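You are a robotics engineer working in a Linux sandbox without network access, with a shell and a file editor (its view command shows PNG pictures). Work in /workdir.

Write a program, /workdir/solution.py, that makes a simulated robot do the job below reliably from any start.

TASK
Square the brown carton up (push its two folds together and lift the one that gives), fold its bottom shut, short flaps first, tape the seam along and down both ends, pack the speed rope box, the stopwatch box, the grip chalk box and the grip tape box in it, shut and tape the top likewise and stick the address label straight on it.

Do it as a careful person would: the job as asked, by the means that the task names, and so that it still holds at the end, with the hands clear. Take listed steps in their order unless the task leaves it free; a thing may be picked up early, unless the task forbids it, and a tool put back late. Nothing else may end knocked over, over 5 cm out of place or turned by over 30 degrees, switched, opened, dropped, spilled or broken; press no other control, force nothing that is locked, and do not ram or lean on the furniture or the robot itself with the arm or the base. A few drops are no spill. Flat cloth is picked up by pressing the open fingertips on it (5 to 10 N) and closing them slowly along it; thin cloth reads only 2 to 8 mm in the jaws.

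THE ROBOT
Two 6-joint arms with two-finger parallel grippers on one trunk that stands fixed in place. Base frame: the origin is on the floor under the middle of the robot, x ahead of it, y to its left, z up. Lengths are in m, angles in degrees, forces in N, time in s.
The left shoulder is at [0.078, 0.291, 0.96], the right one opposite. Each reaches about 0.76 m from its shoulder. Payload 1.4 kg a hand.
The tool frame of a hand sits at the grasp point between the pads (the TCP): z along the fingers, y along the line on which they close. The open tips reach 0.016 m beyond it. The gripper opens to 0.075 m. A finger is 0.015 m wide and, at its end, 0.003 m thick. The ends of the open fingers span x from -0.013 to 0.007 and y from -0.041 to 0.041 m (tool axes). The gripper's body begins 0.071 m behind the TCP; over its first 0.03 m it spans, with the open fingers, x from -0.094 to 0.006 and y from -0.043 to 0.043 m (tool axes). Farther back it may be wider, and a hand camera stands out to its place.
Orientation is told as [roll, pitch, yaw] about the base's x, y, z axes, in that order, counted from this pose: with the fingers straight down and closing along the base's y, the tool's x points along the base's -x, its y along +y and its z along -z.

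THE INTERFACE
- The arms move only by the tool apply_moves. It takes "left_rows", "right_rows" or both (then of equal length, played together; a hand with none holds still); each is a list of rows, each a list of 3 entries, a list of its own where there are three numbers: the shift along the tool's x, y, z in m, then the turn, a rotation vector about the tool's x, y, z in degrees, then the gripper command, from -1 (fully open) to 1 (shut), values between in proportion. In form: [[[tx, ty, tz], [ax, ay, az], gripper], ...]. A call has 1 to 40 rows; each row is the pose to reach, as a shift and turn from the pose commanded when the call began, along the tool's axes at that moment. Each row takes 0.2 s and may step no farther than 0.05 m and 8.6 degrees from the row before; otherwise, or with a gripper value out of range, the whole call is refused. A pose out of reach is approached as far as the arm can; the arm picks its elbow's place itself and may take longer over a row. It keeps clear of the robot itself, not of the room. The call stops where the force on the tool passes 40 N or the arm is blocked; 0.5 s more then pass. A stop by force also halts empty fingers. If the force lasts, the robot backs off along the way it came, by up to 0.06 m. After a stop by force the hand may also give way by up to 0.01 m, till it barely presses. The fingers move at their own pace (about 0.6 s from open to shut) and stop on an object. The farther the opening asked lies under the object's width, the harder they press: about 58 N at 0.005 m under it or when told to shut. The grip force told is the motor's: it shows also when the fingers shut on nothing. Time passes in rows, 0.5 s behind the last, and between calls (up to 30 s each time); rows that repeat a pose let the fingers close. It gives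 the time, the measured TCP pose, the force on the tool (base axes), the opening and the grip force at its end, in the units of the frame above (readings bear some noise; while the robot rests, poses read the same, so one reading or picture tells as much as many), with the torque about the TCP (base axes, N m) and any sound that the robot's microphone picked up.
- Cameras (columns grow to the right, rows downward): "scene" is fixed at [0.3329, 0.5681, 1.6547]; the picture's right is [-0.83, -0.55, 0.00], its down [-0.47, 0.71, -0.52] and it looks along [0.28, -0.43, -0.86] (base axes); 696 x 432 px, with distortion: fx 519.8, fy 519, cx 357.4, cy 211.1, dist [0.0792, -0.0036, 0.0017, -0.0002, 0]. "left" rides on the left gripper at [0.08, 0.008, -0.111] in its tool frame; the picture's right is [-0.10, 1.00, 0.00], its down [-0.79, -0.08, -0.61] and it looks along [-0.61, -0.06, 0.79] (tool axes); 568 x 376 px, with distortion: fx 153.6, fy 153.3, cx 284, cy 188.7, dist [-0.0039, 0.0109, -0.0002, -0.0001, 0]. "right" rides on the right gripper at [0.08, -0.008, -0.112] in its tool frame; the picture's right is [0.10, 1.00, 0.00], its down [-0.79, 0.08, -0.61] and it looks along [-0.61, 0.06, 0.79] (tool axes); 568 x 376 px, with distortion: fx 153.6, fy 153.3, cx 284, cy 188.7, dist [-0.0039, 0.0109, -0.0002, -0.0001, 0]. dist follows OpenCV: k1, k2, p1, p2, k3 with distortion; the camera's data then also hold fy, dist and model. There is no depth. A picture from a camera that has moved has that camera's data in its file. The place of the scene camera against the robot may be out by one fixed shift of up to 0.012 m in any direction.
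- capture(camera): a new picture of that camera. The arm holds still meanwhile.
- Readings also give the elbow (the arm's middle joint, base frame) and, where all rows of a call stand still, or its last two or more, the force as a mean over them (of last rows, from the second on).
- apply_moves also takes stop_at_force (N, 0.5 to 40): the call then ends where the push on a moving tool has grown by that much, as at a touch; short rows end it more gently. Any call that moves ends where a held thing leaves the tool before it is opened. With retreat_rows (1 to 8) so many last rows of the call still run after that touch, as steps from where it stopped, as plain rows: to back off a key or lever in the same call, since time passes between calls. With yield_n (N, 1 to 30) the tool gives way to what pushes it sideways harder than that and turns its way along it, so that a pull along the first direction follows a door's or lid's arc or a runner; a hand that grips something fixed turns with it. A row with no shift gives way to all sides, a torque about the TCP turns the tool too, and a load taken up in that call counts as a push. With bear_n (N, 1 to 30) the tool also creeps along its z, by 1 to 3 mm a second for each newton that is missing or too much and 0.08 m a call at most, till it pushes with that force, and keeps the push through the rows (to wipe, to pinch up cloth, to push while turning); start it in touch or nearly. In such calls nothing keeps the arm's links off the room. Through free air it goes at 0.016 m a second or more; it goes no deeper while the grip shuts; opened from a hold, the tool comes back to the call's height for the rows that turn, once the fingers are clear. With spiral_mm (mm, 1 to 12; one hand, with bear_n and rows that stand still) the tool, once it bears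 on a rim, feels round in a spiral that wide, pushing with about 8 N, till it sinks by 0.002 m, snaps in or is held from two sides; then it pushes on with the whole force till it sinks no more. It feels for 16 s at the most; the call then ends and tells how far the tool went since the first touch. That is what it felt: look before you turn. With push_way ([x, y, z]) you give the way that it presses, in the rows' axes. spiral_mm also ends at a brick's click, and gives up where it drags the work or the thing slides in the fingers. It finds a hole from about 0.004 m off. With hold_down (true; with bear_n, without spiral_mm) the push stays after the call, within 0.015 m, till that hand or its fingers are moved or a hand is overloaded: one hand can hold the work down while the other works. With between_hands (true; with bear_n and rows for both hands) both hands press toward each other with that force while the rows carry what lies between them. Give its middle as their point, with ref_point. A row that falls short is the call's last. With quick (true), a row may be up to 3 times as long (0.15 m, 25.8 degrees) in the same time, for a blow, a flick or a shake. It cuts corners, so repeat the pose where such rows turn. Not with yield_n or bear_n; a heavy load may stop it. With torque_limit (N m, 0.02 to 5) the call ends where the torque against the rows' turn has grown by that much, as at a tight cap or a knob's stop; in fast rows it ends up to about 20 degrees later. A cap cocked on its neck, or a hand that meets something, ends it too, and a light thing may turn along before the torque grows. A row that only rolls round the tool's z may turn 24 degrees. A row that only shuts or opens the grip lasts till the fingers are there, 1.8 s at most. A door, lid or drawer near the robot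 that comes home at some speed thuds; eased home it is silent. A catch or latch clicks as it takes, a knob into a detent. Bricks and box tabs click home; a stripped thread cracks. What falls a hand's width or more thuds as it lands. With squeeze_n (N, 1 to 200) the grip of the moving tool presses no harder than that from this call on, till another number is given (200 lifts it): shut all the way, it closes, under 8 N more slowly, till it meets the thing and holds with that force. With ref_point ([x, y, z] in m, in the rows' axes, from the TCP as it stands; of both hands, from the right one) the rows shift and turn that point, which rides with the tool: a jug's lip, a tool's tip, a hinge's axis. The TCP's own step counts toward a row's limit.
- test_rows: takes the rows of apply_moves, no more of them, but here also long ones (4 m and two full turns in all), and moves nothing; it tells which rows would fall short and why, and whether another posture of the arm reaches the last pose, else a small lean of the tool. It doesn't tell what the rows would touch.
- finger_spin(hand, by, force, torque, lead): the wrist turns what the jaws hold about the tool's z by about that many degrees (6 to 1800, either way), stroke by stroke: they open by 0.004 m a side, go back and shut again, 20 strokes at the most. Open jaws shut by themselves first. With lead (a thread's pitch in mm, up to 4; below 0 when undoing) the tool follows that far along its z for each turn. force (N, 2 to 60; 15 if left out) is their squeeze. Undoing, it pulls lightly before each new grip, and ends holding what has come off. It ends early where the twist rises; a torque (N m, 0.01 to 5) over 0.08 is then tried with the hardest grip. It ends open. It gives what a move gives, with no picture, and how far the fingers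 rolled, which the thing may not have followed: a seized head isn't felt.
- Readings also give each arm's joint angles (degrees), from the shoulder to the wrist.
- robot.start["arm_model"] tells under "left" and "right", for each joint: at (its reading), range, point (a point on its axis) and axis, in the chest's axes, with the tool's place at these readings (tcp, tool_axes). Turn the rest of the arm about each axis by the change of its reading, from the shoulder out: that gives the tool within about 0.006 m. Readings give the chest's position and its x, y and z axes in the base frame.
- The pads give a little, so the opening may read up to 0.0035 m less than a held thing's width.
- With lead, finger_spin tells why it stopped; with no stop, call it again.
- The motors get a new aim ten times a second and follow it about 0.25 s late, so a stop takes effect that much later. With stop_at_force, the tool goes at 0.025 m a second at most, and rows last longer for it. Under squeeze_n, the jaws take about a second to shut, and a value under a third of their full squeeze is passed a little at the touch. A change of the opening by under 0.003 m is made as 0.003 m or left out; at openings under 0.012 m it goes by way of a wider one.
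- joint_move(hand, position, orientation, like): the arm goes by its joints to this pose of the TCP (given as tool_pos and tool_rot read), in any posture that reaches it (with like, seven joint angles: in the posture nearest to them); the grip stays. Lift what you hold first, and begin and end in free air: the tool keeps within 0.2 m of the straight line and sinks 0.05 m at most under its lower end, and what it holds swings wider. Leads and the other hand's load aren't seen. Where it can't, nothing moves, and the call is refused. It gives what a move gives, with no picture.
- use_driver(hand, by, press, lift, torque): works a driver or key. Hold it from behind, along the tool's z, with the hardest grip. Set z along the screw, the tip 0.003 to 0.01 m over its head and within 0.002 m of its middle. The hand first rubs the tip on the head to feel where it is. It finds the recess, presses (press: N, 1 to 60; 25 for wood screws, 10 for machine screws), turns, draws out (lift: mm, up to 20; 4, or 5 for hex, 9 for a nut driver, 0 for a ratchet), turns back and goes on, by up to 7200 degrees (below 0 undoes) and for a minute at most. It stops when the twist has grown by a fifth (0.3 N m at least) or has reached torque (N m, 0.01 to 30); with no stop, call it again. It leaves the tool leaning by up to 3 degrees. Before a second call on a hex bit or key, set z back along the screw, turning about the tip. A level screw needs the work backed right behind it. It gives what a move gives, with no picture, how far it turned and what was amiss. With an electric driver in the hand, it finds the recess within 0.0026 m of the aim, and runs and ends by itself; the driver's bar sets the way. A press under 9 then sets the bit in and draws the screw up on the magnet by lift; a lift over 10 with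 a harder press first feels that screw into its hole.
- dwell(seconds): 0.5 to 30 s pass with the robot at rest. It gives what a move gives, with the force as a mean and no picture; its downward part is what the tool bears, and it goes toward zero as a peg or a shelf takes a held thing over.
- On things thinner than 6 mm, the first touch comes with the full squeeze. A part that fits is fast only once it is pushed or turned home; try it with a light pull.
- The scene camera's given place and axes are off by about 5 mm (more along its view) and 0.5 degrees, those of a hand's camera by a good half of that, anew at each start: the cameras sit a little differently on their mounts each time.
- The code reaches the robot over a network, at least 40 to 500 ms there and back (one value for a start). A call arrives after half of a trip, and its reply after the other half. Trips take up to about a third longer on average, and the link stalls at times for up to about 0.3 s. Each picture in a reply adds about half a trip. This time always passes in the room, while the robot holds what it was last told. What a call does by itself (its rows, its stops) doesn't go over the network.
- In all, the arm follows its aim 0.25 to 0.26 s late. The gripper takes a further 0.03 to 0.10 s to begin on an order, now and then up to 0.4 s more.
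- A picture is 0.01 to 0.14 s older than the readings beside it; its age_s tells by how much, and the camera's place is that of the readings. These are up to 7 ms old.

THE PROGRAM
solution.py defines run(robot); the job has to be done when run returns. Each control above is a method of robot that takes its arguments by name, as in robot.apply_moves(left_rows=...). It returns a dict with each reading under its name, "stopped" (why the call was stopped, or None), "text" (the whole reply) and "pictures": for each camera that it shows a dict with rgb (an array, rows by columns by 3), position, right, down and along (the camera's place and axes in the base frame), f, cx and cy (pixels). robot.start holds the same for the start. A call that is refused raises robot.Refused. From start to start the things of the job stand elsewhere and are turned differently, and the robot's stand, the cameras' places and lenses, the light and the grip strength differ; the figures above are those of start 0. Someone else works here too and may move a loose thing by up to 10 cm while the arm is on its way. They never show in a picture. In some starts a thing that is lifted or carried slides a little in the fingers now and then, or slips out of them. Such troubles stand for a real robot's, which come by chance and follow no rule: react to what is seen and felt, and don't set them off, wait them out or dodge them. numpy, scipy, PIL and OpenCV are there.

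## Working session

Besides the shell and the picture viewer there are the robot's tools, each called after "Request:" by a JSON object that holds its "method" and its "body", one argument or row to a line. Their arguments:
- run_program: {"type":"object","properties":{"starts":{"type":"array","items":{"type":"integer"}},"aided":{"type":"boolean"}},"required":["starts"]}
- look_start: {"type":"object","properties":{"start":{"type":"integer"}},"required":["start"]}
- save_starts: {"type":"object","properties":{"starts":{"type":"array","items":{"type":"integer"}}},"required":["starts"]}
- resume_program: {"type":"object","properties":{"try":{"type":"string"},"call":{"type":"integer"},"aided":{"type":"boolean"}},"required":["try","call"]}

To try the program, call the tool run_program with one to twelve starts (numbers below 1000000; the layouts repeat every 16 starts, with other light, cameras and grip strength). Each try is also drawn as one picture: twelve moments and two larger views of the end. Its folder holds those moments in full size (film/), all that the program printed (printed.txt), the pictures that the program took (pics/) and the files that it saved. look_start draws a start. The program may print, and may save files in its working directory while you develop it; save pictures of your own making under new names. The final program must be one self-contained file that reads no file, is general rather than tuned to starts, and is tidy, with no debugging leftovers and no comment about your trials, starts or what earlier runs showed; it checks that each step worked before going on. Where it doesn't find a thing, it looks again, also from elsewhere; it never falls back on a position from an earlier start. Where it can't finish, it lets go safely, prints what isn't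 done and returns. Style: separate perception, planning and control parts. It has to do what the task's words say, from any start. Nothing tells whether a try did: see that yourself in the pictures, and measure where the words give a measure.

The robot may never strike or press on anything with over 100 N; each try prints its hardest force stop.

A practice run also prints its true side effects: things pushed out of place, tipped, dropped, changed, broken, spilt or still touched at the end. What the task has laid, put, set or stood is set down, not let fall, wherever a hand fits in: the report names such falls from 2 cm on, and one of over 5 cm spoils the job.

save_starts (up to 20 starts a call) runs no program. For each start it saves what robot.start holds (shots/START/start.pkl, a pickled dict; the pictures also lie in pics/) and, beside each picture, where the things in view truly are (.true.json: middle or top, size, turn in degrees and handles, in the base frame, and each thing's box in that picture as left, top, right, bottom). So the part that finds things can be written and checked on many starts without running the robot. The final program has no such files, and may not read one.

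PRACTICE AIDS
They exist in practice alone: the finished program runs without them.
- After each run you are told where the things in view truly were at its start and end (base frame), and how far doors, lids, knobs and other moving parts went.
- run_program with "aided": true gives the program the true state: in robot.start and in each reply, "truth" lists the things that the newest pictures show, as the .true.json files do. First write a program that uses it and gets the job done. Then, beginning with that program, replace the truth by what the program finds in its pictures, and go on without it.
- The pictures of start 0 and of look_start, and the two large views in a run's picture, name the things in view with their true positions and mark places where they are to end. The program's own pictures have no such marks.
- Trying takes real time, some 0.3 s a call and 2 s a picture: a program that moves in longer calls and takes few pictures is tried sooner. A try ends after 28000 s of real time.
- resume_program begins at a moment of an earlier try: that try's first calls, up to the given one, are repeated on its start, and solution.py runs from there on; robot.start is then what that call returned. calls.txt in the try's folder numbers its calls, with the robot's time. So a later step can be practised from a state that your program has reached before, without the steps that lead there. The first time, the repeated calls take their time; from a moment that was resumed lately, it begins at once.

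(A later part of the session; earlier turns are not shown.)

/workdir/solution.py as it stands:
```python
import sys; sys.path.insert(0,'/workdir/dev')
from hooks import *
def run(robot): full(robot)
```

```bash
cd /workdir/dev; sed -n 1,320p src/40_skills.py
```

```text
# =====================================================================================
# The job: moving the carton about
# =====================================================================================

UPSIDE_DOWN, UPRIGHT = MAT + 0.124, MAT + 0.05
SHUT_FLAPS = dict.fromkeys(range(4), 90)
ASIDE = 0.061


def mat_front(worker):
    return worker.things["mat"].pose.p[0] - MAT_SIZE[0] / 2


def mat_right(worker):
    return worker.things["mat"].pose.p[1] - MAT_SIZE[1] / 2


def bring(worker, wish, needs, move, turns=(0,), content=0.8):
    """Moves the carton, by move(worker, goal), until it stands about as well for needs(carton) as it can."""
    planner = worker.planner
    if planner.merit("carton", worker.carton, needs) > content:
        return
    goal = planner.station("carton", wish, needs, turns)
    best = planner.merit("carton", goal, needs)

    def there():
        distance, angle = worker.carton.pose.gap(goal.pose)
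        return distance < 0.012 and angle < 3 or distance < 0.03 and angle < 7 and planner.merit("carton", worker.carton, needs) > best - 0.25

    try:
        worker.until(there, lambda: move(worker, goal), "move the carton", 5)
    except Failed:
        if planner.merit("carton", worker.carton, needs) < min(0, best - 0.5):
            raise


def glide_poses(worker, goal):
    """The carton's poses, closely spaced, on a free way to its goal."""
    path = [worker.carton.pose] + worker.planner.glide("carton", worker.carton, goal)
    return [a.blend(b, t) for a, b in zip(path, path[1:]) for t in np.linspace(0, 1, 2 + int(a.gap(b)[1] / 6))[1:]]


def drag_flat(worker, goal):
    """Slides the flat carton under two fingertips, through 30 degrees at the most."""
    hands, start = worker.hands, worker.carton.pose
    poses = [pose for pose in glide_poses(worker, goal) if start.gap(pose)[1] < 31]
    across = rz(wrap(start.yaw - poses[-1].yaw) / 2) @ Y
    spots = {hand: start.local(start.p + 0.003 * Z - 0.085 * side * across) for hand, side in SIDE.items()}

    def pressing(pose, before=None):
        pulls = {hand: pose.at(spot) - (before or pose).at(spot) for hand, spot in spots.items()}
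        return {hand: fingertip_on(hand, pose.at(spots[hand]), 2.2 * pull / (np.linalg.norm(pull) + 0.001) - 4 * Z)
                for hand, pull in pulls.items()}

    worker.go(**shifted(pressing(start), 0.09 * Z))
    worker.confirm("carton", *HANDS)
    hands.together(shifted(pressing(start), 0.01 * Z), pressing(start), speed=0.06, rest=2)
    for before, pose in zip([start] + poses, poses):
        hands.together(pressing(before.blend(pose, 0.1), before), pressing(pose, before), speed=0.05, rest=0)
    hands.together(pressing(poses[-1]), shifted(pressing(poses[-1]), FREE), shifted(pressing(poses[-1]), 0.09 * Z), speed=0.08)
    worker.look("carton", worker.carton.but(pose=poses[-1]), worker.carton)


def tow(worker, goal, hand, pose_on, weight):
    """Draws the open carton by a flap, and takes some of its weight off the mat."""
    hands, carton = worker.hands, worker.carton
    if hand not in worker.pinching:
        worker.pinch(hand, pose_on, 0.06 * Z, squeeze=50 if weight > Carton.WEIGHT else 30)
    worker.park(OTHER[hand])
    grasp, poses = carton.pose.inverse() @ hands.target(hand), glide_poses(worker, goal)
    lift = 0.004 * Z * (weight > 0)
    hands.load[hand] = weight, grasp.local(FREE) * (weight <= Carton.WEIGHT)
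    hands.move(hand, *[Way(pose @ grasp + lift, push=FREE) for pose in [carton.pose] + poses], speed=0.05, spin=20)
    hands.load[hand] = None
    hands.move(hand, poses[-1] @ grasp, rest=2)
    worker.things["carton"] = goal
    worker.unpinch(hand, 0.06 * Z)
    worker.look("carton", goal, carton)


def take_by_the_sides(worker, hold):
    """Brings both fingertips to the long walls; hold(force, gap) gives their waypoints."""
    hands = worker.hands
    worker.go(**shifted(hold(0, 0.04), 0.05 * Z))
    hands.together(hold(0, 0.015), speed=0.08)
    hands.together(hold(0, 0), hold(9, 0), speed=0.04, rest=2)


def leave_the_sides(worker, hold):
    worker.hands.load.update(left=None, right=None)
    worker.hands.together(hold(9, 0), hold(5, 0), hold(0, 0), hold(0, 0.03), speed=0.035)
    worker.hands.together(shifted(hold(0, 0.05), 0.06 * Z))


def side_hold(carton, force=0.0, gap=0.0):
    return by_the_sides(carton, carton.pose.p, -45, force, gap, 34)


def slide_by_the_sides(worker, goal):
    """Shifts the shut carton between two fingertips."""
    carton, poses = worker.carton, glide_poses(worker, goal)
    weight = carton.WEIGHT + sum(box.WEIGHT for box in worker.packed.values())
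    take_by_the_sides(worker, functools.partial(side_hold, carton))
    worker.hands.load.update(left=(weight / 2, TIP), right=(weight / 2, TIP))
    worker.hands.together(*[side_hold(carton.but(pose=pose + 0.005 * Z), 9) for pose in [carton.pose] + poses], speed=0.05, spin=20)
    worker.things["carton"] = goal
    leave_the_sides(worker, functools.partial(side_hold, goal))
    worker.look("carton", goal, carton)


# =====================================================================================
# The job: moving the boxes about
# =====================================================================================

def box_at(worker, name, x, y, yaw):
    box = worker.things[name]
    return box.but(pose=Pose((x, y, MAT + box.size[2] / 2), rz(yaw)))


def drag_box(worker, name, spot):
    """Draws a box that cannot be gripped where it lies toward a spot, with a fingertip on its top."""
    hands, box, plan = worker.hands, worker.things[name], worker.planner.drag(name, spot)
    if not plan:
        raise Failed(f"the {name} is out of reach")
    hand, touch, goal = plan
    back, shift = 0.04 * Z - 0.04 * (box.pose @ touch).R[:, 2], goal.pose.p - box.pose.p
    worker.go(**{hand: Way(box.pose @ touch, SHUT) + back})
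    touch = Way(worker.confirm(name, hand).pose @ touch, SHUT)
    hands.move(hand, touch + 0.01 * Z, touch.pushing(-4 * Z), speed=0.05, rest=2)
    hands.move(hand, Way(push=2.5 * unit(shift) - 4 * Z), touch.pose + shift, Way(push=FREE), speed=0.03)
    hands.move(hand, touch + (shift + 0.015 * Z), touch + (shift + back))
    worker.look(name, goal, box, hands=[hand])


def ferry(worker, name, spot):
    """Moves a box to this spot if one grasp will do for it, and else nearer."""
    planner, box = worker.planner, worker.things[name]
    holds = planner.box_holds(name)
    if not holds:
        return drag_box(worker, name, spot)

    def needs(hand, grasp):
        return lambda there: ([there], [{hand: Way(there.pose @ grasp.pose, grasp.jaws)}])

    def nearer(hand):
        grasp = next(grasp for _, holder, grasp in holds if holder == hand)
        x, y, _ = box.pose.blend(spot.pose, min(1, 0.24 / (box.pose.gap(spot.pose)[0] + 0.001))).p
        return hand, grasp, planner.station(name, box_at(worker, name, x, y, box.pose.yaw), needs(hand, grasp), (0, -20, 20, -40, 40), 0.18)

    for _, hand, grasp in holds:
        goal = max((spot, spot.varied(0, 0, 180)), key=lambda there: planner.merit(name, there, needs(hand, grasp)))
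        if abs(grasp.pose.R[1, 1]) > 0.999 and planner.merit(name, goal, needs(hand, grasp)) > 0.4:
            break
    else:
        hand, grasp, goal = min(map(nearer, sorted({hand for _, hand, _ in holds})), key=lambda move: move[2].pose.gap(spot.pose)[0])
    worker.pick(hand, name, grasp, box.size[1], 25)
    worker.carry(hand, goal, grasp.jaws)
    worker.look(name, hands=[hand], views=[worker.picture(hand)])


def shift_box(worker, name, spot, will_do, tries):
    """Ferries a box toward spot() until will_do(box)."""
    def done():
        return name in worker.packed or worker.things[name] and will_do(worker.things[name])

    worker.until(done, lambda: worker.put_back(*worker.cargo) if worker.cargo else ferry(worker, name, spot()), f"move the {name}", tries)


def make_room(worker, wish, needs, turns):
    """Moves boxes to the left if they keep the carton from a good place, or would be out of reach behind it."""
    planner, middle = worker.planner, worker.things["mat"].pose.p[1]
    behind = [name for name in Box.KINDS if worker.things[name].pose.p[1] < middle]
    for names in [behind] + [behind + [name] for name in Box.KINDS if name not in behind] + [list(Box.KINDS)]:
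        place = planner.without(*names).station("carton", wish, needs, turns)
        if planner.without(*names).merit("carton", place, needs) > 0.65:
            break
    room = planner.room_for(*needs(place))

    def aside(box):
        return [box], [{"left": Way(box.pose @ box_grasp(box, 0, 0.02, 0), WIDE, loose=True)}], room + (0, 0, 0, 0.01)

    def spot(name):
        x, y, _ = worker.things[name].pose.p
        wish = box_at(worker, name, np.clip(x, 0.36, 0.52), max(y + 0.08, middle + 0.3), 0)
        return planner.station(name, wish, aside, (0, 30, -30, 60, -60, 90), 0.18)

    def will_do(box):
        return box.pose.p[1] > middle and clearance(room, Blocks(box.hull())) > 0.01

    for name in names:
        with contextlib.suppress(Failed):
            shift_box(worker, name, functools.partial(spot, name), will_do, 5)
        if worker.cargo:
            worker.put_back(*worker.cargo)


# =====================================================================================
# The job: squaring the carton up and standing it on its head
# =====================================================================================

def squaring_needs(carton):
    tube = carton.sheared(80, 3)
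    first, second = Squaring(carton), Squaring(tube)
    return [carton, carton.sheared(130, 3)], [first.around(), first.raising(75), second.raising(95), {"right": second.overbending(135)},
                                              {"right": Erecting(tube, tube).approach()[0]}]


def take_by_the_folds(worker):
    hands = worker.hands
    worker.go(**shifted(Squaring(worker.carton).around(), 0.12 * Z))
    carton = worker.confirm("carton", *HANDS)
    squaring = Squaring(carton)
    hands.together(shifted(squaring.around(), 0.015 * Z))
    hands.settle(*HANDS)
    hands.together(shifted(squaring.around(), -0.002 * Z), squaring.around(pressed=True), speed=0.03, rest=2)
    squaring = Squaring(carton.but(pose=carton.pose - (0.007 + hands.lag("left") @ squaring.along) * squaring.along))
    hands.move("right", Way(push=-Z), squaring.fold(squaring.start, -Z), speed=0.03, rest=2)
    return squaring


def lead_fold(hands, squaring, start, goal, force=4.0, rest=1):
    shears = np.linspace(start, goal, 2 + int(abs(goal - start) / 4))[1:]
    hands.together(*[squaring.raising(shear, force) for shear in shears], speed=0.04, rest=rest)
    if np.linalg.norm(hands.lag("right")) > 0.028:
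        raise Failed("the fingers slipped off the folds")


def leave_the_fold(hands, squaring, start, goal):
    hands.move("right", *[squaring.fold(shear, gap=0.003) for shear in np.linspace(start, goal, 10)[1:]], speed=0.04)
    hands.move("right", Way(hands.target("right"), 0.045) + (0.02 * squaring.along + 0.03 * Z))


def break_open(worker):
    """While the carton only tilts and does not open, the fingertips stay as far apart as they were."""
    hands, squaring = worker.hands, take_by_the_folds(worker)
    lead, flat = functools.partial(lead_fold, hands, squaring), squaring.FLAT

    def span():
        return np.linalg.norm(hands.pose("left").at(TIP) - hands.pose("right").at(TIP))

    lead(flat, flat, 2)
    for force in (15, 21, 27):
        lead(flat, flat, 9)
        squaring.floor -= (hands.lag("left") + hands.lag("right")) @ squaring.along / 2 * squaring.along
        lead(flat, flat, 9)
        wide = span()
        lead(flat, 10, 9)
        lead(10, 10, force, rest=3)
        lead(10, 38, force)
        if span() < wide - 0.01:
            lead(38, 78)
            leave_the_fold(hands, squaring, 78, 35)
            break
        lead(38, flat, 8)
    else:
        lead(flat, flat, 0)
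    hands.move("left", Way(push=FREE), squaring.stop(0.03) + 0.05 * Z)
    worker.look("carton", *worker.carton.sheared(30, 3).likely_upsets())


def overbend_folds(worker):
    """The creases keep more than half of their greatest bend."""
    hands, squaring = worker.hands, take_by_the_folds(worker)
    for start, goal in itertools.pairwise(np.linspace(squaring.start, 95, 3)):
        lead_fold(hands, squaring, start, goal)
    hands.move("right", squaring.overbending(100), speed=0.04, rest=3)
    hands.move("left", Way(push=FREE), squaring.stop(0.06) + 0.07 * Z, squaring.stop(0.16) + 0.18 * Z)
    hands.move("right", *[squaring.overbending(shear) for shear in np.linspace(100, 136, 8)[1:]], speed=0.04, rest=6)
    leave_the_fold(hands, squaring, 136, 88)
    worker.look("carton", *worker.carton.sheared(80, 3).likely_upsets())


def creasing_needs(lying, standing):
    erecting = Erecting(lying, standing)
    moments = [{"right": way} for way in erecting.ways()[2::2]]
    for hand, side in SIDE.items():
        holder = Way(side_pinch(standing, OTHER[hand], 2 + side), SHUT)
        moments += [{hand: short_flap_push(standing, hand, aside).way(angle, 0, *off), OTHER[hand]: holder}
                    for aside, angle, *off in ((0, 0, 0.06, 0.04), (ASIDE, 5), (ASIDE, 45), (0, 60), (0, 140))]
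    return [standing, erecting.tilted(33, 1, 0)], moments


def stand_on_its_head(worker):
    hands, lying = worker.hands, worker.carton
    wish = Carton(Pose((max(0.455, mat_front(worker) + 0.075), -0.06, UPSIDE_DOWN), rz(-90)), lying.shear)
    standing = worker.planner.station("carton", wish, functools.partial(creasing_needs, lying), (0, -8, 8, 16))
    erecting = Erecting(lying, standing)
    worker.park("left")
    worker.go(right=erecting.approach()[0])
    hands.move("right", *erecting.approach()[1:], speed=0.05, rest=2)
    worker.close_on_flap("right", 8, 0.045)
    hands.load["right"] = 0.7, FREE
    hands.move("right", *erecting.ways()[:2], speed=0.06)
    worker.close_on_flap("right", 20, 0.03)
    hands.move("right", *erecting.ways()[2:], speed=0.08, rest=2)
    hands.load["right"] = None
    hands.move("right", Way(), rest=2)
    worker.look("carton", standing, lying)


def square_up(worker):
    flat, turns = worker.carton, (0, -10, 10, -20, 20)
    wish = flat.varied(0, 0, wrap(-90 - flat.pose.yaw) * 0.7)
    make_room(worker, wish, squaring_needs, turns)
    bring(worker, wish, squaring_needs, drag_flat, turns, 0.6)

    def act():
        shear = worker.carton.shear
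        (break_open if shear < 15 else overbend_folds if shear < 66 else stand_on_its_head)(worker)

    worker.until(lambda: worker.carton.stands(), act, "square the carton up", 14)


# =====================================================================================
# The job: folding the flaps
# =====================================================================================

def look_at_flaps(worker, expected):
```

```bash
cd /workdir/dev; cat tr.sh m.sh; ./tr.sh 105_start22 | head -120
```

```text
#!/bin/bash
# tr.sh run [first last]: compact trace
d=$(ls -d /workdir/runs/${1}*/ | tail -1)
grep -v "PRINT While" $d/trace.txt | sed -E 's/ zz1.0//g; s/([^0-9])0\.([0-9]{3})/\1.\2/g; s/-0\b/0/g; s/ [0-9.]+s *$//; s/ t0//; s/(grip |speed | box)//g; s/\[.stopped.*//; s/; the commanded.*//; s/ +/ /g; s/apply_moves None //' | awk -v a=${2:-0} -v b=${3:-99999} '{s=$0; sub(/^[ ~!]*/,"",s); n=s+0; if(n>0)m=n} m>=a && m<=b' | cut -c1-150
#!/bin/bash
# m.sh first last [run]: moves between these calls
d=$(ls -d /workdir/runs/${3:-}*/ | tail -1)
awk -v a=$1 -v b=$2 '$1>=a && $1<=b' $d/moves.txt | sed -E 's/ [0-9]+s ([a-z_]{1,7})[a-z_]*:/ \1:/; s/\[ +/[/g; s/ +/ /g; s/ w0\.0//g; s/ (bw|rw)=[-0-9]+//g; s/ [a-z]{3}=-?[01]\b//g; s/lag//g; s/, /,/g; s/([^0-9])0\.([0-9]{1,3})/\1.\2/g' | cut -c1-170
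0 0s survey
 carton (.425,-.062,.729) y-76 zz0.0 sh3 up[0 0 0 0] ERR 1,-1,0 y0.1 t1 sh0 up[0 0 0 0]
 mat (.393,-.071,.721) y0 
 tape gun (.406,-.421,.749) y12 ERR 0,0,0 y1.0
 label feeder (.710,-.239,.756) y4 ERR 2,-1,0 y0.5
 rope (.468,.351,.738) y27 ERR 0,0,0 y0.4
 chalk (.286,.293,.738) y153 ERR 0,0,0 y0.3
 tape (.495,.230,.737) y42 ERR 0,0,0 y0.1
 stopwatch (.332,.198,.734) y167 ERR 0,-1,0 y0.1
 placard (.638,.145,.720) y-12 no truth
36 54s square_up
 36 54s make_room (.425,-.062,.729) y-86 zz0.0 sh3 up[0 0 0 0]
 36 54s shift_box stopwatch 5
 36 54s ferry stopwatch (.330,.368,.736) y0
 ~38 stopwatch 1v (.333,.198,.734) y166 sup0.61 ERR 0,-1,0 y0.3
 ~49 stopwatch 1v (.329,.370,.736) y-180 sup0.66 ERR -1,1,2 y0.4
 49 114s drag_flat (.410,-.062,.729) y-66 zz0.0 sh3 up[0 0 0 0]
 ~53 carton 2v (.422,-.062,.728) y-76 zz0.0 sh3 up[1 -1 1 2] sup0.76 ERR -1,-1,-1 y0.1 t1 sh0 up[1 -1 1 2]
 ~61 carton 2v (.417,-.060,.728) y-69 zz0.0 sh3 up[1 -2 2 2] sup0.79 ERR -2,-1,-1 y0.1 sh-1 up[nan -2 2 2]
 61 146s break_open
 61 146s take_by_the_folds
 ~65 carton 2v (.417,-.061,.728) y-69 zz0.0 sh3 up[1 -1 1 2] sup0.71 ERR -1,-3,0 y0.1 t1 sh-1 up[1 -1 1 2]
 ~84 carton 2v (.412,-.044,.759) y-70 zz0.0 sh27 up[1 -1 -1 1] sup0.75 ERR 0,-2,0 y0.0 sh1 up[1 -1 -1 1]
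 84 201s overbend_folds
 84 201s take_by_the_folds
 ~88 carton 2v (.410,-.043,.759) y-70 zz0.0 sh27 up[1 -1 -2 1] sup0.65 ERR -2,-2,0 y0.1 sh0 up[1 -1 -2 1]
 !! 94 apply_moves stopped in row 18 (right hand): the held thing left the tool
 96 FAILED in overbend_folds: stopped in row 18 (right hand): the held thing left the tool
 96 233s recover
 ~104 carton 2v (.385,.014,.779) y-72 zz0.0 sh46 up[0 -1 -2 1] sup0.73 ERR 0,-6,-2 y-2.2 t4 sh1 up[0 -1 -2 0]
 104 246s overbend_folds
 104 246s take_by_the_folds
 ~108 carton 2v (.385,.014,.779) y-72 zz0.0 sh46 up[-1 -1 -2 1] sup0.68 ERR 0,-6,-2 y-2.1 t4 sh1 up[-1 -1 -2 0]
 !! 116 apply_moves stopped in row 11 (right hand): the held thing left the tool
 118 FAILED in overbend_folds: stopped in row 11 (right hand): the held thing left the tool
 118 279s recover
 ~125 carton 2v (.365,.062,.779) y-73 zz0.0 sh46 up[-1 -1 -2 1] sup0.66 ERR 1,-8,-5 y0.9 t5 sh1 up[-1 -1 -2 0]
 125 290s overbend_folds
 125 290s take_by_the_folds
 ~129 carton 2v (.365,.062,.780) y-73 zz0.0 sh46 up[-1 -1 -2 1] sup0.67 ERR 0,-5,-2 y-1.8 t4 sh1 up[-1 -1 -2 0]
 !! 137 apply_moves stopped in row 6 (right hand): the held thing left the tool
 139 FAILED in overbend_folds: stopped in row 6 (right hand): the held thing left the tool
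 139 322s recover
 ~147 carton 2v (.351,.101,.779) y-72 zz0.0 sh46 up[-1 -2 -3 1] sup0.69 ERR -2,-1,-1 y0.0 sh0 up[-1 -2 -3 0]
 147 337s overbend_folds
 147 337s take_by_the_folds
 ~151 carton 2v (.351,.102,.780) y-72 zz0.0 sh47 up[-1 -1 -3 1] sup0.64 ERR -2,-1,1 y0.1 sh1 up[-1 -1 -3 0]
 !! 152 ["left hand out of reach, approached as far as the arm can: row 4 (row 4: the arm would meet the robot's body; short by .008 m and 0.0 degrees
 154 FAILED in take_by_the_folds: a pose was out of reach
 154 FAILED in overbend_folds: a pose was out of reach
 154 352s recover
 ~162 carton 2v (.351,.101,.781) y-72 zz0.0 sh48 up[1 0 -2 0] sup0.66 ERR -1,-2,1 y0.2 sh2 up[1 0 -2 -1]
 162 366s overbend_folds
 162 366s take_by_the_folds
 ~166 carton 2v (.351,.101,.780) y-72 zz0.0 sh47 up[0 0 -3 0] sup0.63 ERR -1,-2,1 y0.1 sh2 up[0 0 -3 -1]
 !! 169 ["left hand out of reach, approached as far as the arm can: row 1 (row 1: the arm would meet the robot's body; short by .004 m and 1.0 degrees
 171 FAILED in take_by_the_folds: a pose was out of reach
 171 FAILED in overbend_folds: a pose was out of reach
 171 384s recover
 ~180 carton 2v (.353,.098,.781) y-72 zz0.0 sh48 up[0 -1 -3 0] sup0.62 ERR 0,-2,2 y0.0 sh3 up[0 -1 -3 -1]
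 180 400s overbend_folds
 180 400s take_by_the_folds
 ~184 carton 2v (.352,.099,.780) y-72 zz0.0 sh46 up[-1 -1 -2 0] sup0.63 ERR -1,-1,1 y0.1 sh1 up[-1 -1 -2 -1]
 !! 189 ["left hand out of reach, approached as far as the arm can: row 7 (row 7: the arm would meet the robot's body; short by .007 m and 2.0 degrees
 191 FAILED in take_by_the_folds: a pose was out of reach
 191 FAILED in overbend_folds: a pose was out of reach
 191 424s recover
 ~200 carton 2v (.356,.093,.776) y-73 zz0.0 sh43 up[-1 -2 -2 -1] sup0.62 ERR 1,-2,0 y0.1 sh1 up[-1 -2 -2 -1]
 200 440s overbend_folds
 200 440s take_by_the_folds
 ~204 carton 2v (.354,.094,.777) y-73 zz0.0 sh44 up[-1 -1 -3 -1] sup0.63 ERR -1,-1,1 y0.2 sh1 up[-1 -1 -3 -2]
 211 FAILED in overbend_folds: the fingers slipped off the folds
 211 468s recover
 ~221 carton 2v (.352,.099,.781) y-73 zz0.0 sh47 up[0 -1 -2 -1] sup0.66 ERR 0,-2,1 y0.1 sh2 up[0 -1 -2 -2]
 221 488s overbend_folds
 221 488s take_by_the_folds
 ~225 carton 2v (.351,.100,.780) y-73 zz0.0 sh47 up[-1 0 -4 -2] sup0.63 ERR -1,-1,1 y0.1 sh1 up[-1 0 -4 -3]
 232 FAILED in overbend_folds: the fingers slipped off the folds
 232 516s recover
 ~243 carton 2v (.355,.101,.780) y-74 zz0.0 sh47 up[1 -1 -3 -2] sup0.63 ERR 1,-2,1 y0.3 sh2 up[1 -1 -3 -3]
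 243 537s overbend_folds
 243 537s take_by_the_folds
 ~247 carton 2v (.354,.102,.780) y-74 zz0.0 sh47 up[0 -1 -3 -2] sup0.61 ERR -1,-1,1 y0.0 sh1 up[0 -1 -3 -3]
 254 FAILED in overbend_folds: the fingers slipped off the folds
 254 565s recover
 ~264 carton 2v (.352,.114,.780) y-74 zz0.0 sh47 up[1 -2 -3 -2] sup0.63 ERR 0,-2,0 y0.3 sh1 up[1 -2 -3 -3]
 264 585s overbend_folds
 264 585s take_by_the_folds
 ~268 carton 2v (.350,.115,.780) y-74 zz0.0 sh47 up[0 -1 -3 -2] sup0.63 ERR -2,-1,1 y0.1 sh1 up[0 -1 -3 -3]
 275 FAILED in overbend_folds: the fingers slipped off the folds
 275 613s recover
 ~284 carton 2v (.345,.124,.780) y-77 zz0.0 sh47 up[-1 -2 -1 -2] sup0.61 ERR -2,-2,0 y0.1 sh1 up[-1 -2 -1 -3]
 284 630s overbend_folds
 284 630s take_by_the_folds
 ~288 carton 2v (.345,.125,.780) y-76 zz0.0 sh46 up[-2 -1 -2 -3] sup0.58 ERR -2,-1,0 y0.2 sh1 up[-2 -1 -2 -3]
 295 FAILED in overbend_folds: the fingers slipped off the folds
 295 658s recover
 ~305 carton 2v (.341,.129,.780) y-76 zz0.0 sh47 up[-2 -2 -1 -3] sup0.61 ERR -1,-2,0 y0.0 sh1 up[-2 -2 -1 -3]
 305 677s overbend_folds
 305 677s take_by_the_folds
 ~309 carton 2v (.340,.130,.780) y-76 zz0.0 sh47 up[-2 -1 -2 -3] sup0.59 ERR -2,-1,0 y0.1 sh1 up[-2 -1 -2 -4]
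 316 FAILED in overbend_folds: the fingers slipped off the folds
 316 706s recover
 !! 322 ["right hand out of reach, approached as far as the arm can: row 1 (row 1: the arm can't take that pose from this posture; short by 0.0 m and 
 ~329 carton 2v (.339,.137,.780) y-76 zz0.0 sh47 up[0 -1 -1 -3] sup0.58 ERR -1,-2,-1 y0.6 t1 sh1 up[0 -1 -1 -4]
 329 732s overbend_folds
 329 732s take_by_the_folds
 ~333 carton 2v (.339,.137,.780) y-76 zz0.0 sh47 up[-1 0 -2 -3] sup0.60 ERR -2,-1,1 y0.1 sh1 up[-1 0 -2 -4]
 340 FAILED in overbend_folds: the fingers slipped off the folds
 340 761s recover
 !! 346 ["right hand out of reach, approached as far as the arm can: row 1 (row 1: the arm can't take that pose from this posture; short by 0.0 m and 
 ~353 carton 2v (.337,.146,.780) y-75 zz0.0 sh47 up[0 0 -2 -3] sup0.63 ERR -1,-1,0 y0.8 t2 sh1 up[0 0 -2 -4]
 353 FAILED in square_up: could not square the carton up
 PRINT STOPPED could not square the carton up
```

```bash
cd /workdir/dev; sed -n 1,110p src/20_gestures.py; ./m.sh 84 150 105_start22
```

```text
# =====================================================================================
# Planning: how the hands stand to the things
# =====================================================================================

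class Way:
    """A waypoint: the tool's pose, the jaws' opening, and the force to exert at a point given in the tool's frame.

    What is left out stays as it was. A loose pose may lean as far as it takes to be within reach."""

    def __init__(self, pose=None, jaws=None, push=None, at=TIP, loose=False):
        self.pose, self.jaws, self.push, self.at, self.loose = pose, jaws, push, at, loose

    def __add__(self, shift):
        """The same waypoint somewhere else, in free air."""
        return Way(self.pose + shift, self.jaws, FREE, loose=True)

    def pushing(self, force):
        return Way(self.pose, self.jaws, force, self.at, self.loose)

    def pose_for(self, arm):
        return arm.eased(self.pose) if self.loose else self.pose


def shifted(moment, shift):
    """A moment gives the waypoints of one hand or both by name."""
    return {hand: way + shift for hand, way in moment.items()}


def at_tip(point, R):
    return Pose(point - R @ TIP, R)


def pinch(carton, wall, toward, angle=0.0, offset=0.04, lean=45.0):
    """The jaws across a flap, with the hand leaning along its edge to the side that `toward` points to."""
    flap = carton.hinge(wall) @ Pose(FREE, rx(-angle))
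    s = np.sign(flap.R[:, 0] @ toward)
    return flap @ Pose((s * offset, 0, 0.055), axes((-s * sind(lean), 0, -cosd(lean)), s * X))


def side_pinch(carton, hand, wall, angle=0.0):
    """A long flap held by the hand from its own side."""
    return pinch(carton, wall, SIDE[hand] * carton.pose.R[:, 0], angle)


def end_pinch(carton, wall, angle):
    """A long flap held at its near end, so that the hand can turn it shut; more upright while it is spread toward the trunk."""
    return pinch(carton, wall, -carton.pose.R[:, 0], angle, 0.083, np.interp(angle, (-60, -20), (56, 68)) if wall == 3 else 68)


def off_the_end(carton, pose):
    """The shift that takes the fingertips at this pose out beyond the near end of the long flaps."""
    return -(carton.pose.local(pose.at(TIP))[0] + 0.11) * carton.pose.R[:, 0]


def towing_pinch(carton):
    return pinch(carton, 2, -carton.pose.R[:, 1], 0, 0, 20)


class FlapPush:
    """A closed fingertip that shuts a flap (sign 1) or spreads it (-1).

    attitude(angle) is its rotation in the carton's frame, spot(angle) its place along the hinge and out from it."""

    def __init__(self, carton, wall, sign, attitude, spot=lambda angle: (0, 0.053)):
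        self.carton, self.hinge, self.sign, self.attitude, self.spot = carton, carton.hinge(wall), sign, attitude, spot

    def normal(self, angle):
        return self.sign * self.hinge.R @ vec(0, cosd(angle), -sind(angle))

    def stand_off(self, angle, R):
        normal = self.normal(angle)
        return (0.001 + abs(normal @ R) @ (0.0075, 0.003, 0)) * normal

    def way(self, angle, moment=0.0, gap=0.0, beyond=0.0):
        R, normal, (along, radius) = self.carton.pose.R @ self.attitude(angle), self.normal(angle), self.spot(angle)
        point = self.hinge.at(along, (radius + beyond) * sind(angle), (radius + beyond) * cosd(angle))
        return Way(at_tip(point - self.stand_off(angle, R) - gap * normal, R), SHUT, moment / radius * normal, loose=True)

    def angle(self, pose, about):
        """The flap's angle that follows from the hand's pose."""
        _, inward, up = self.hinge.local(pose.at(TIP) + self.stand_off(about, pose.R))
        return atand(inward, up)


def short_flap_push(carton, hand, aside=0.0):
    inward = -SIDE[hand] * X

    def attitude(angle):
        lean = np.interp(angle, (0, 90, 130, 150), (52, 45, 33, 20))
        return axes(sind(lean) * inward - cosd(lean) * Z, -Z - inward)

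    return FlapPush(carton, 1 - SIDE[hand], 1, attitude, lambda angle: (-aside, np.interp(angle, (20, 110), (0.062, 0.05))))


def top_short_flap_pushes(carton):
    far = FlapPush(carton, 0, 1, lambda angle: ry(10) @ from_rpy(0, np.interp(angle, (0, 90, 128), (-36, -22, -15)), 90))
    return {"left": short_flap_push(carton, "left"), "right": far}


def long_flap_pushes(carton):
    return {"left": FlapPush(carton, 1, 1, lambda angle: axes((0.707, -0.55, -0.707), -Z), lambda angle: (0.022, 0.054)),
            "right": FlapPush(carton, 3, 1, lambda angle: axes((-0.2, 0.643, -0.766), -Z), lambda angle: (0.022, 0.054))}


def covering_push(carton):
    """The right fingertip on the long flap that the left hand has turned."""
    return FlapPush(carton, 1, 1, lambda angle: rz(90) @ from_rpy(0, -25, 0), lambda angle: (-0.015, 0.056))

85 take_by:212 l [-2 1 -3] F[0 0 0] | [.381,.022,.724] y-69 t0 lw=27
86 take_by:212 r [0 5 2] F[-1 1 -1] w29.9 | [.381,.022,.724] y-69 t0 lw=27
89 take_by:215 l [1 1 2] F[0 2 2] r [0 1 1] F[0 0 0] w29.9 | [.381,.022,.724] y-69 t0 lw=27
90 take_by:216 l [-1 0 1] F[0 1 1] | [.381,.022,.724] y-69 t0 lw=27
91 take_by:217 l [4 0 -2] F[1 -2 -11] r [2 1 2] F[0 0 0] w29.9 | [.381,.022,.724] y-69 t0 lw=27
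92 take_by:219 r [0 3 6] F[0 1 -1] w30.1 | [.377,.033,.724] y-69 t0 lw=25
93 lead_fo:225 l [3 2 -3] F[2 -3 -10] r [4 -5 -1] F[-1 2 -2] w30.3 | [.377,.033,.724] y-69 t1 lw=62
94 lead_fo:225 l [4 2 -3] F[2 -4 -11] r [4 -5 1] F[-1 2 -3] w29.9 | [.377,.032,.725] y-69 t1 lw=97
97 square_:313 l [0 0 0] F[0 0 0] | [.377,.032,.725] y-69 t1 lw=97
98 square_:313 l [3 -1 1] F[0 0 0] | [.374,.04,.724] y-69 t0 lw=93
99 square_:313 r [0 0 0] F[0 0 0] w29.6 | [.374,.041,.724] y-69 t0 lw=93
100 square_:313 r [0 0 0] F[0 0 0] w41.7 | [.368,.058,.724] y-69 t0 lw=83
101 square_:313 r [1 1 4] F[0 0 0] w41.7 | [.362,.066,.724] y-72 t0 lw=45
103 square_:313 r [1 2 2] F[0 0 0] w41.7 | [.362,.066,.724] y-72 t0 lw=45
105 take_by:212 l [1 -1 -1] F[0 -1 0] | [.362,.066,.724] y-72 t0 lw=45
106 take_by:212 r [-1 2 -2] F[0 1 -1] w29.6 | [.362,.066,.724] y-72 t0 lw=45
109 take_by:215 l [-3 -1 -1] F[0 -1 -2] r [1 0 1] F[0 0 0] w29.6 | [.362,.066,.724] y-72 t0 lw=45
110 take_by:216 l [1 0 1] F[0 0 1] | [.362,.066,.724] y-72 t0 lw=45
111 take_by:216 r [2 0 3] F[0 0 1] w29.6 | [.362,.066,.724] y-72 t0 lw=45
112 take_by:216 r [0 -1 3] F[0 -1 1] w29.6 | [.362,.066,.724] y-72 t0 lw=45
113 take_by:217 l [4 1 0] F[1 0 -8] r [3 -1 3] F[0 0 1] w29.6 | [.362,.066,.724] y-72 t0 lw=45
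114 take_by:219 r [2 7 8] F[0 1 -1] w29.8 | [.359,.076,.724] y-72 t0 lw=42
115 lead_fo:225 l [4 1 0] F[1 -2 -8] r [6 -7 -1] F[0 1 -2] w30.3 | [.359,.076,.724] y-73 t0 lw=72
116 lead_fo:225 l [4 1 -1] F[1 -3 -9] r [2 6 0] F[-2 7 -10] w29.9 | [.359,.076,.724] y-72 t0 lw=92
119 square_:313 l [0 0 0] F[0 0 0] | [.359,.076,.724] y-72 t0 lw=92
120 square_:313 l [2 -1 2] F[0 0 0] | [.346,.105,.725] y-72 t2 lw=77
121 square_:313 r [0 0 0] F[0 0 0] w29.8 | [.346,.106,.725] y-72 t2 lw=77
122 square_:313 r [0 0 0] F[0 0 0] w41.7 | [.345,.111,.725] y-71 t2 lw=72
123 square_:313 r [2 1 5] F[0 0 1] w41.7 | [.342,.114,.724] y-73 t0 lw=45
126 take_by:212 l [0 -1 0] F[0 -1 -1] | [.342,.114,.724] y-73 t0 lw=45
127 take_by:212 r [-2 3 3] F[0 1 -1] w29.8 | [.342,.114,.724] y-73 t0 lw=45
130 take_by:215 l [1 -1 0] F[0 -1 -1] r [0 1 2] F[0 0 0] w29.8 | [.342,.114,.724] y-73 t0 lw=45
131 take_by:216 r [0 1 2] F[0 0 0] w29.8 | [.342,.114,.724] y-73 t0 lw=45
132 take_by:216 r [1 0 2] F[0 0 1] w29.8 | [.342,.114,.724] y-73 t0 lw=45
133 take_by:216 r [-1 0 0] F[0 0 1] w29.8 | [.342,.114,.724] y-73 t0 lw=45
134 take_by:217 l [4 9 -13] F[1 -2 -15] r [4 -1 2] F[0 -1 1] w29.8 | [.342,.114,.724] y-73 t0 lw=45
135 take_by:219 r [2 2 4] F[0 0 0] w29.8 | [.342,.116,.724] y-73 t0 lw=45
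136 lead_fo:225 l [5 6 -13] F[3 -7 -16] r [4 -3 -2] F[0 2 -2] w30.9 | [.343,.112,.724] y-73 t1 lw=71
137 lead_fo:225 l [5 8 -14] F[3 -6 -16] r [-6 29 1] F[-4 16 -18] w29.9 | [.344,.108,.724] y-73 t0 lw=85
140 square_:313 l [0 0 0] F[0 0 0] | [.344,.108,.724] y-73 t0 lw=85
141 square_:313 l [2 1 2] F[0 1 1] | [.328,.152,.724] y-72 t2 lw=65
142 square_:313 r [0 0 0] F[0 0 0] w29.8 | [.328,.152,.724] y-72 t2 lw=65
143 square_:313 r [0 0 0] F[0 0 0] w41.7 | [.328,.153,.724] y-72 t1 lw=64
144 square_:313 r [1 2 6] F[0 0 1] w41.7 | [.328,.153,.724] y-72 t0 lw=46
146 square_:313 r [1 2 3] F[0 0 0] w41.7 | [.328,.153,.724] y-72 t0 lw=46
148 take_by:212 l [1 -1 0] F[0 0 0] | [.328,.153,.724] y-72 t0 lw=46
149 take_by:212 r [4 -1 1] F[0 -1 2] w29.8 | [.328,.153,.724] y-72 t0 lw=46
```

```bash
cd /workdir/dev; cat hooks.py; ls ../runs/105_start22; sed -n 94,96p ../runs/105_start22/calls.txt | cut -c1-600
```

```text
"""tracing, checkpoints and truth for real runs. solution.py: from hooks import *; def run(robot): full(robot)"""
import sys,zlib,inspect,traceback; sys.path.insert(0,'/workdir/dev')
from dk import *
from sv import gauge
from scipy.optimize import least_squares
class S: n=0; TR={}; G=Pose(FREE); top=False; depth=0; w=None; aid=False; log=None; looks=0; verbose=False
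def say(*a):
    if S.log is None: S.log=open('trace.txt','a')
    print(*a,file=S.log,flush=True)
def note(o):
    for t in o.get('truth',[]): S.TR[t['name'].replace('brown carton','C')]=dict(t,n=S.n)
_call=Hands.call
def call(s,control,**k):
    try: o=_call(s,control,**k)
    except s.robot.Refused as e: S.n+=1; say('   !! REFUSED',S.n,control,e); raise
    S.n+=1; note(o)
    extra=[l for l in o["text"].split("\n") if l and not l.startswith(('left_','right_','chest','clock','taken','stops so far')) and 'joints allow' not in l]
    if extra or o.get('stopped'): say('   !!',S.n,control,o.get('stopped'),str(extra)[:300])
    if control=='apply_moves':
        f=sys._getframe(1)
        while f and not f.f_code.co_filename.endswith('40_skills.py'): f=f.f_back
        who=f'{f.f_code.co_name}:{f.f_lineno}' if f else '?'
        with open('moves.txt','a') as g:
            print(S.n,f"{s.reading['clock']:.0f}s",who,*[f"{h[0]} lag{np.round(s.lag(h)*1e3).astype(int)} F{np.round(s.exerted(h)).astype(int)} w{s.opening(h)*1e3:.1f}" for h in HANDS if h+'_rows' in k],brief(),file=g)
    return o
Hands.call=call
def fresh(): return {k:t for k,t in S.TR.items() if t['n']==S.n}
def true_gun_in_hand(w):
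    t=fresh().get('red tape gun'); c=w and w.cargo.get('right')
    if not t or not c or c.name!='tape gun': return None
    tool=w.hands.pose('right'); P=tool@c.thing.pose; a,b=P.local(S.G.at(t['centre'])),P.local(S.G.at(t['handles'][0])); d=a-b
    return c.thing.but(pose=c.thing.pose@Pose((a[0]+0.002,0,a[2]-0.002),ry(-atand(d[2],d[0]))))
def gun_text():
    g=true_gun_in_hand(S.w)
    if not g: return ''
    d=GUN_TAPING_GRASP@g.pose if abs(g.pose.R[1,1]-GUN_TAPING_GRASP.R[1,1])<1 else GUN_CARRYING_GRASP@g.pose
    return f" gun{np.round((d.at(GUN_TAPING_GRASP.p)-GUN_TAPING_GRASP.p)*1e3).astype(int)} r{rotvec(d.R)[1]:.0f} t{fresh()['red tape gun']['tilt']} "
def brief():
    T=fresh(); c=T.get('C')
    l=T.get('address label'); l=f"label{l['centre']} y{l['yaw']} t{l['tilt']} " if l and S.top and S.w and ('address label' in S.w.things or 'label' in str(inspect.stack(0)[4:9])) else ''
    return '| '+l+gun_text()+(f"{c['centre']} y{c['yaw']:.0f} t{c['tilt']} " if c else '')+' '.join(f"{''.join(w[0] for w in k.split()[1:])}={t['now']:.0f}" for k,t in sorted(T.items()) if 'now' in t and (('top' in k)==S.top or k=='C left wall'))
WALL={'right':0,'back':1,'left':2,'front':3}
def true_carton(est,T,G,top):
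    if top: est=Carton(est.pose@Pose(FREE,ry(180)),180-est.shear)
    fl=[(WALL[k.split()[1]],1 if 'bottom' in k else -1,t) for k,t in T.items() if k.startswith('C ') and k.endswith('flap')]
    if len(fl)<2: return None
    sh=[t['now'] if 'back' not in k else 180-t['now'] for k,t in T.items() if k.startswith('C ') and k.endswith('wall')]
    shear=max(3.4,np.mean(sh)) if sh else est.shear
    def res(x,R0):
        c=Carton(Pose(est.pose.p+x[:3],rotation(x[3:]*500)@R0),shear); r=[]
        for w,e,t in fl:
            h=c.hinge(w); r+=[*(h.at(Z*c.HINGE[w]*(e-1))-G.at(t['pivot'])),*(0.05*(-e*h.R[:,0]-G.R@t['axis']))]
        return r
    best=min(((least_squares(res,np.zeros(6),args=(R0,)),R0) for R0 in (est.pose.R,rx(90)@est.pose.R,ry(90)@est.pose.R)),key=lambda a:a[0].cost); x,R0=best[0].x,best[1]
    up=[np.nan]*4; lo=[np.nan]*4
    for w,e,t in fl: (up if e>0 else lo)[w]=t['now']
    c=Carton(Pose(est.pose.p+x[:3],rotation(x[3:]*500)@R0),shear,up,lo)
    if top: m=lambda a:[a[2],a[1],a[0],a[3]]; c=Carton(c.pose@Pose(FREE,ry(180)),180-shear,m(lo),m(up))
    return c.but(res=np.sqrt(2*best[0].cost/len(fl)))
def true_thing(name,est,T,G,top):
    if name=='carton': return true_carton(est,T,G,top)
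    t=T.get({'tape gun':'red tape gun','label feeder':'address label'}.get(name,name))
    if t is None: return None
    P=G@Pose(t['centre'],rz(t['yaw']))
    if name=='label feeder': P=P@Pose(FREE,rz(90))@Pose((0.044,0,-0.0385))
    if name=='address label': P=P@Pose(FREE,rz(90))
    if name in Box.KINDS or name=='address label':
        if abs(wrap(P.yaw-est.pose.yaw))>90: P=P@Pose(FREE,rz(180))
    if name in Box.KINDS:
        size=Box.KINDS[name][1]; est=est.but(size=size[[0,2,1]] if 60<t['tilt']<120 else size)
    return est.but(pose=P,tilt=t['tilt'])
def tell(t):
    s=f"({t.pose.p[0]:.3f},{t.pose.p[1]:.3f},{t.pose.p[2]:.3f}) y{t.pose.yaw:.0f}"
    if isinstance(t,Carton): s+=f" zz{t.pose.R[2,2]:.1f} sh{t.shear:.0f} up["+' '.join(f'{a:.0f}' for a in t.upper)+']'
    return s
def compare(f,t):
    if t is None: return 'no truth'
    d=(f.pose.p-t.pose.p)*1e3; r=rotvec(f.pose.R@t.pose.R.T); s=f"ERR {d[0]:.0f},{d[1]:.0f},{d[2]:.0f} y{r[2]:.1f} t{np.hypot(*r[:2]):.0f}"
    if isinstance(f,Carton): s+=f" sh{f.shear-t.shear:.0f} up["+' '.join(f'{a-b:.0f}' for a,b in zip(f.upper,t.upper))+']'
    elif t.tilt: s+=f' TILT {t.tilt}'
    if isinstance(f,Box) and f.size[1]!=t.size[1]: s+=' WRONGFORM'
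    return s
def dump(kind,*a):
    os.makedirs('looks',exist_ok=True)
    def strip(o):
        if isinstance(o,View): o=copy.copy(o); o.cache={}
        return [strip(x) for x in o] if type(o) is list else o
    open(f'looks/{S.n:04}_{kind}.pkl','wb').write(zlib.compress(pickle.dumps(([strip(x) for x in a],fresh_all(),S.G,S.top)),1))
def fresh_all(): return {k:t for k,t in S.TR.items() if t['n']>=S.moved}
S.moved=0
_send=Hands.send
def send(s,*a):
    try: return _send(s,*a)
    finally:
        if any(s.push[h].any() for h in HANDS) or S.w and (S.w.cargo or S.w.pinching): S.moved=S.n
Hands.send=send
def load(f): return pickle.loads(zlib.decompress(open(f,'rb').read()))
_identify=Worker.identify
def identify(w,name,guesses,views,*a):
    t0=time.process_time(); f=_identify(w,name,guesses,views,*a); dump('id',name,list(guesses),views,*a)
    T=fresh_all(); t=true_thing(name,f or guesses[0],T,S.G,S.top)
    say(' '*S.depth+f"  ~{S.n} {name} {len(views)}v",'NOT FOUND' if f is None else f"{tell(f)} sup{f.support:.2f} {compare(f,t)}",f'{time.process_time()-t0:.1f}s','' if f or not t else 'true '+tell(t))
    if S.aid and t is not None:
        g=f or guesses[0]
        if name=='carton': t=t.but(upper=tuple(b if np.isnan(a) else min(a,90) for a,b in zip(t.upper,g.upper)),lower=g.lower,pose=g.put(*t.pose.p[:2],g.pose.yaw-rotvec(g.pose.R@t.pose.R.T)[2]).pose)
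        return t
    return f
Worker.identify=identify
_cargo=Worker.check_cargo
def check_cargo(w,hand,views):
    c=w.cargo[hand]; tool=w.hands.pose(hand); before=c.thing; dump('cargo',c.name,c.thing,tool,views,w.in_sight(c.name))
    try:
        g=_cargo(w,hand,views); t=S.aid and true_gun_in_hand(w)
        if t: say('      true gun vs fit',np.round(c.thing.pose.local(t.pose.p)*1e3),np.round(rotvec(c.thing.pose.R.T@t.pose.R))); c.thing=t; g=c.grasp
        return g
    finally:
        t=fresh_all().get({'tape gun':'red tape gun'}.get(c.name,c.name)); d=c.thing.pose.p-before.pose.p
        say(' '*S.depth+f"  ~{S.n} cargo {c.name} moved {np.round(d*1e3)} {np.round(rotvec(c.thing.pose.R@before.pose.R.T))} sup{getattr(c.thing,'support',0):.2f}",
            '' if not t else f"ERR(tool) {np.round((c.thing.pose.p-tool.local(S.G.at(t['centre'])))*1e3)} tilt {t['tilt']} mine {math.degrees(math.acos(np.clip((tool@c.thing.pose).R[2,2],-1,1))):.0f}")
Worker.check_cargo=check_cargo
for _n in ('judge_tape','judge_inside'):
    def _w(f,n):
        def g(w,*a):
            dump(n,*a); r=f(w,*a); say(' '*S.depth+f'  ~{S.n} {n}','' if type(r) is dict else r); return r
        return g
    if hasattr(Worker,_n): setattr(Worker,_n,_w(getattr(Worker,_n),_n))
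_inside=Worker.judge_inside
def true_contents(carton,packed,T,G,top):
    c=true_carton(carton,T,G,top); c=carton if c is None else c; out={}
    for n,b in packed.items():
        t=true_thing(n,b.but(pose=c.pose@b.pose),T,G,top); out[n]=t and t.but(pose=c.pose.inverse()@t.pose)
    return out
def judge_inside(w,carton,view,packed):
    r=_inside(w,carton,view,packed); t=true_contents(carton,packed,fresh_all(),S.G,S.top)
    for n in r: say(' '*S.depth+'     ',n,tell(r[n]),t[n] and compare(r[n],t[n]),t[n] and tell(t[n]))
    return {n:t[n].but(filled=1) if t[n] else r[n] for n in r} if S.aid else r
Worker.judge_inside=judge_inside
_stock=Worker.stock
def stock(w,views):
    dump('stock',views,w.hands.arms); _stock(w,views)
    pickle.dump(w.lens,open('lens.pkl','wb')); W=w.things
    if 'C' in S.TR:
        o=things(S.TR); o['tape gun']=o.get('gun'); o['label feeder']=o.get('feeder'); N_=[n for n in ['carton','tape gun',*Box.KINDS] if W.get(n) and o.get(n)]
        S.G=gauge([W[n] for n in N_],[o[n] for n in N_])
        for n,f in W.items(): say('   ',n,f and tell(f),compare(f,true_thing(n,f,S.TR,S.G,False)) if f and o.get(n) else '')
Worker.stock=stock
def checkpoint(w,name):
    H=w.hands; keep=H.robot,H.reading,w.lens; H.robot=None; H.reading={k:v for k,v in H.reading.items() if k not in('pictures','truth')}; w.lens=None
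    with open('states.pkl','ab') as f: pickle.dump((S.n,name,pickle.dumps((w,S.TR,S.G,S.top,S.moved))),f)
    H.robot,H.reading,w.lens=keep
def traced(f,name):
    @functools.wraps(f)
    def g(w,*a,**k):
        checkpoint(w,name); say(' '*S.depth+f"{S.n} {w.hands.reading['clock']:.0f}s {name}",*[x if isinstance(x,(str,int)) else tell(x) for x in a if isinstance(x,(str,int,Thing))]); S.depth+=1
        try: return f(w,*a,**k)
        except Failed as e: say(' '*S.depth+f'{S.n} FAILED in {name}: {e}'); raise
        finally: S.depth-=1
    return g
QUIET={'spring_back','holding_force','mat_front','mat_right','glide_poses','box_at','look_at_flaps','sealing_place','tumbling_place','take_by_the_sides','leave_the_sides','bring'}
for n,f in list(sol.__dict__.items()):
    if inspect.isfunction(f) and f.__code__.co_filename.endswith('40_skills.py') and f.__code__.co_varnames[:1]==('worker',) and n not in QUIET and not n.endswith('_needs'):
        sol.__dict__[n]=globals()[n]=traced(f,n)
for n in ('recover','finish','survey'): setattr(Worker,n,traced(getattr(Worker,n),n))
sol.STEPS=tuple((a,getattr(sol,f.__name__,None) or getattr(Worker,f.__name__)) for a,f in sol.STEPS)
_turned=sol.turn_over
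def _print(*a): say('   PRINT',*a)
sol.print=lambda *a:(print(*a),_print(*a))
_to=sol.turned_over
def _turned_over(c):
    if sys._getframe(1).f_code.co_name=='turn_over': S.top=True
    return _to(c)
sol.turned_over=_turned_over
def restore(run,n,name=None):
    d=sorted(glob.glob(f'/workdir/runs/{run}*'))[-1]; f=open(d+'/states.pkl','rb')
    while True:
        k,nm,b=pickle.load(f)
        if k==n and name in(None,nm): break
    w,S.TR,S.G,S.top,S.moved=pickle.loads(b); S.n=n; S.w=w; w.lens=pickle.load(open(d+'/lens.pkl','rb'))
    return w
def resume(robot,run,n,name=None):
    w=restore(run,n,name); H=w.hands; H.robot=robot; pickle.dump(w.lens,open('lens.pkl','wb'))
    if 'left_tool_pos' in robot.start:
        gap=max(H.read_pose(h).gap(Pose(robot.start[h+'_tool_pos'],from_rpy(*robot.start[h+'_tool_rot'])))[0] for h in HANDS)
        assert gap<0.004,f'wrong call {gap}'
    return w
def steps(w,first=0,last=99,before=None):
    try:
        if before: before()
        for what,step in sol.STEPS[first:last]: step(w)
        print('DONE')
    except (Failed,w.hands.robot.Refused) as e: sol.print('STOPPED',e); return
    except Exception: say(traceback.format_exc()); raise
    if last>=len(sol.STEPS): w.finish()
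    else: checkpoint(w,'end'); say(S.n,'end')
def begin(robot):
    note(robot.start); S.w=Worker(robot); return S.w
def full(robot,last=99): steps(begin(robot),0,last)
def unmask(views):
    """dumps up to run 103 bear a mask that was too large"""
    for v in views:
        if v.hidden.mean()<0.33: continue
        arm=Arm(v.name)
        arm.mount=S.mounts[v.name]; left=np.arange(v.hidden.shape[1])>330
        ms=[gripper_mask(v,arm,o) for o in np.linspace(0,0.075,16)]; m=min(ms,key=lambda m:(m!=v.hidden)[:330,left].sum())
        v.clear_to=np.where(m,0,np.where(v.hidden,9,v.clear_to)).astype(np.float32); v.hidden=m
S.mounts={h:a.mount for h,a in pickle.load(open('/workdir/dev/cal/sw0.pkl','rb'))[1].items()}
_load=load
def load(f):
    d=_load(f)
    for x in d[0]:
        if type(x) is list and x and isinstance(x[0],View): unmask(x)
    return d
calls.txt
film
film.png
lens.pkl
looks
moves.txt
pics
printed.txt
solution.py
states.pkl
trace.txt
94 230.7 s apply_moves
95 231.6 s joint_move
96 232.6 s joint_move
```

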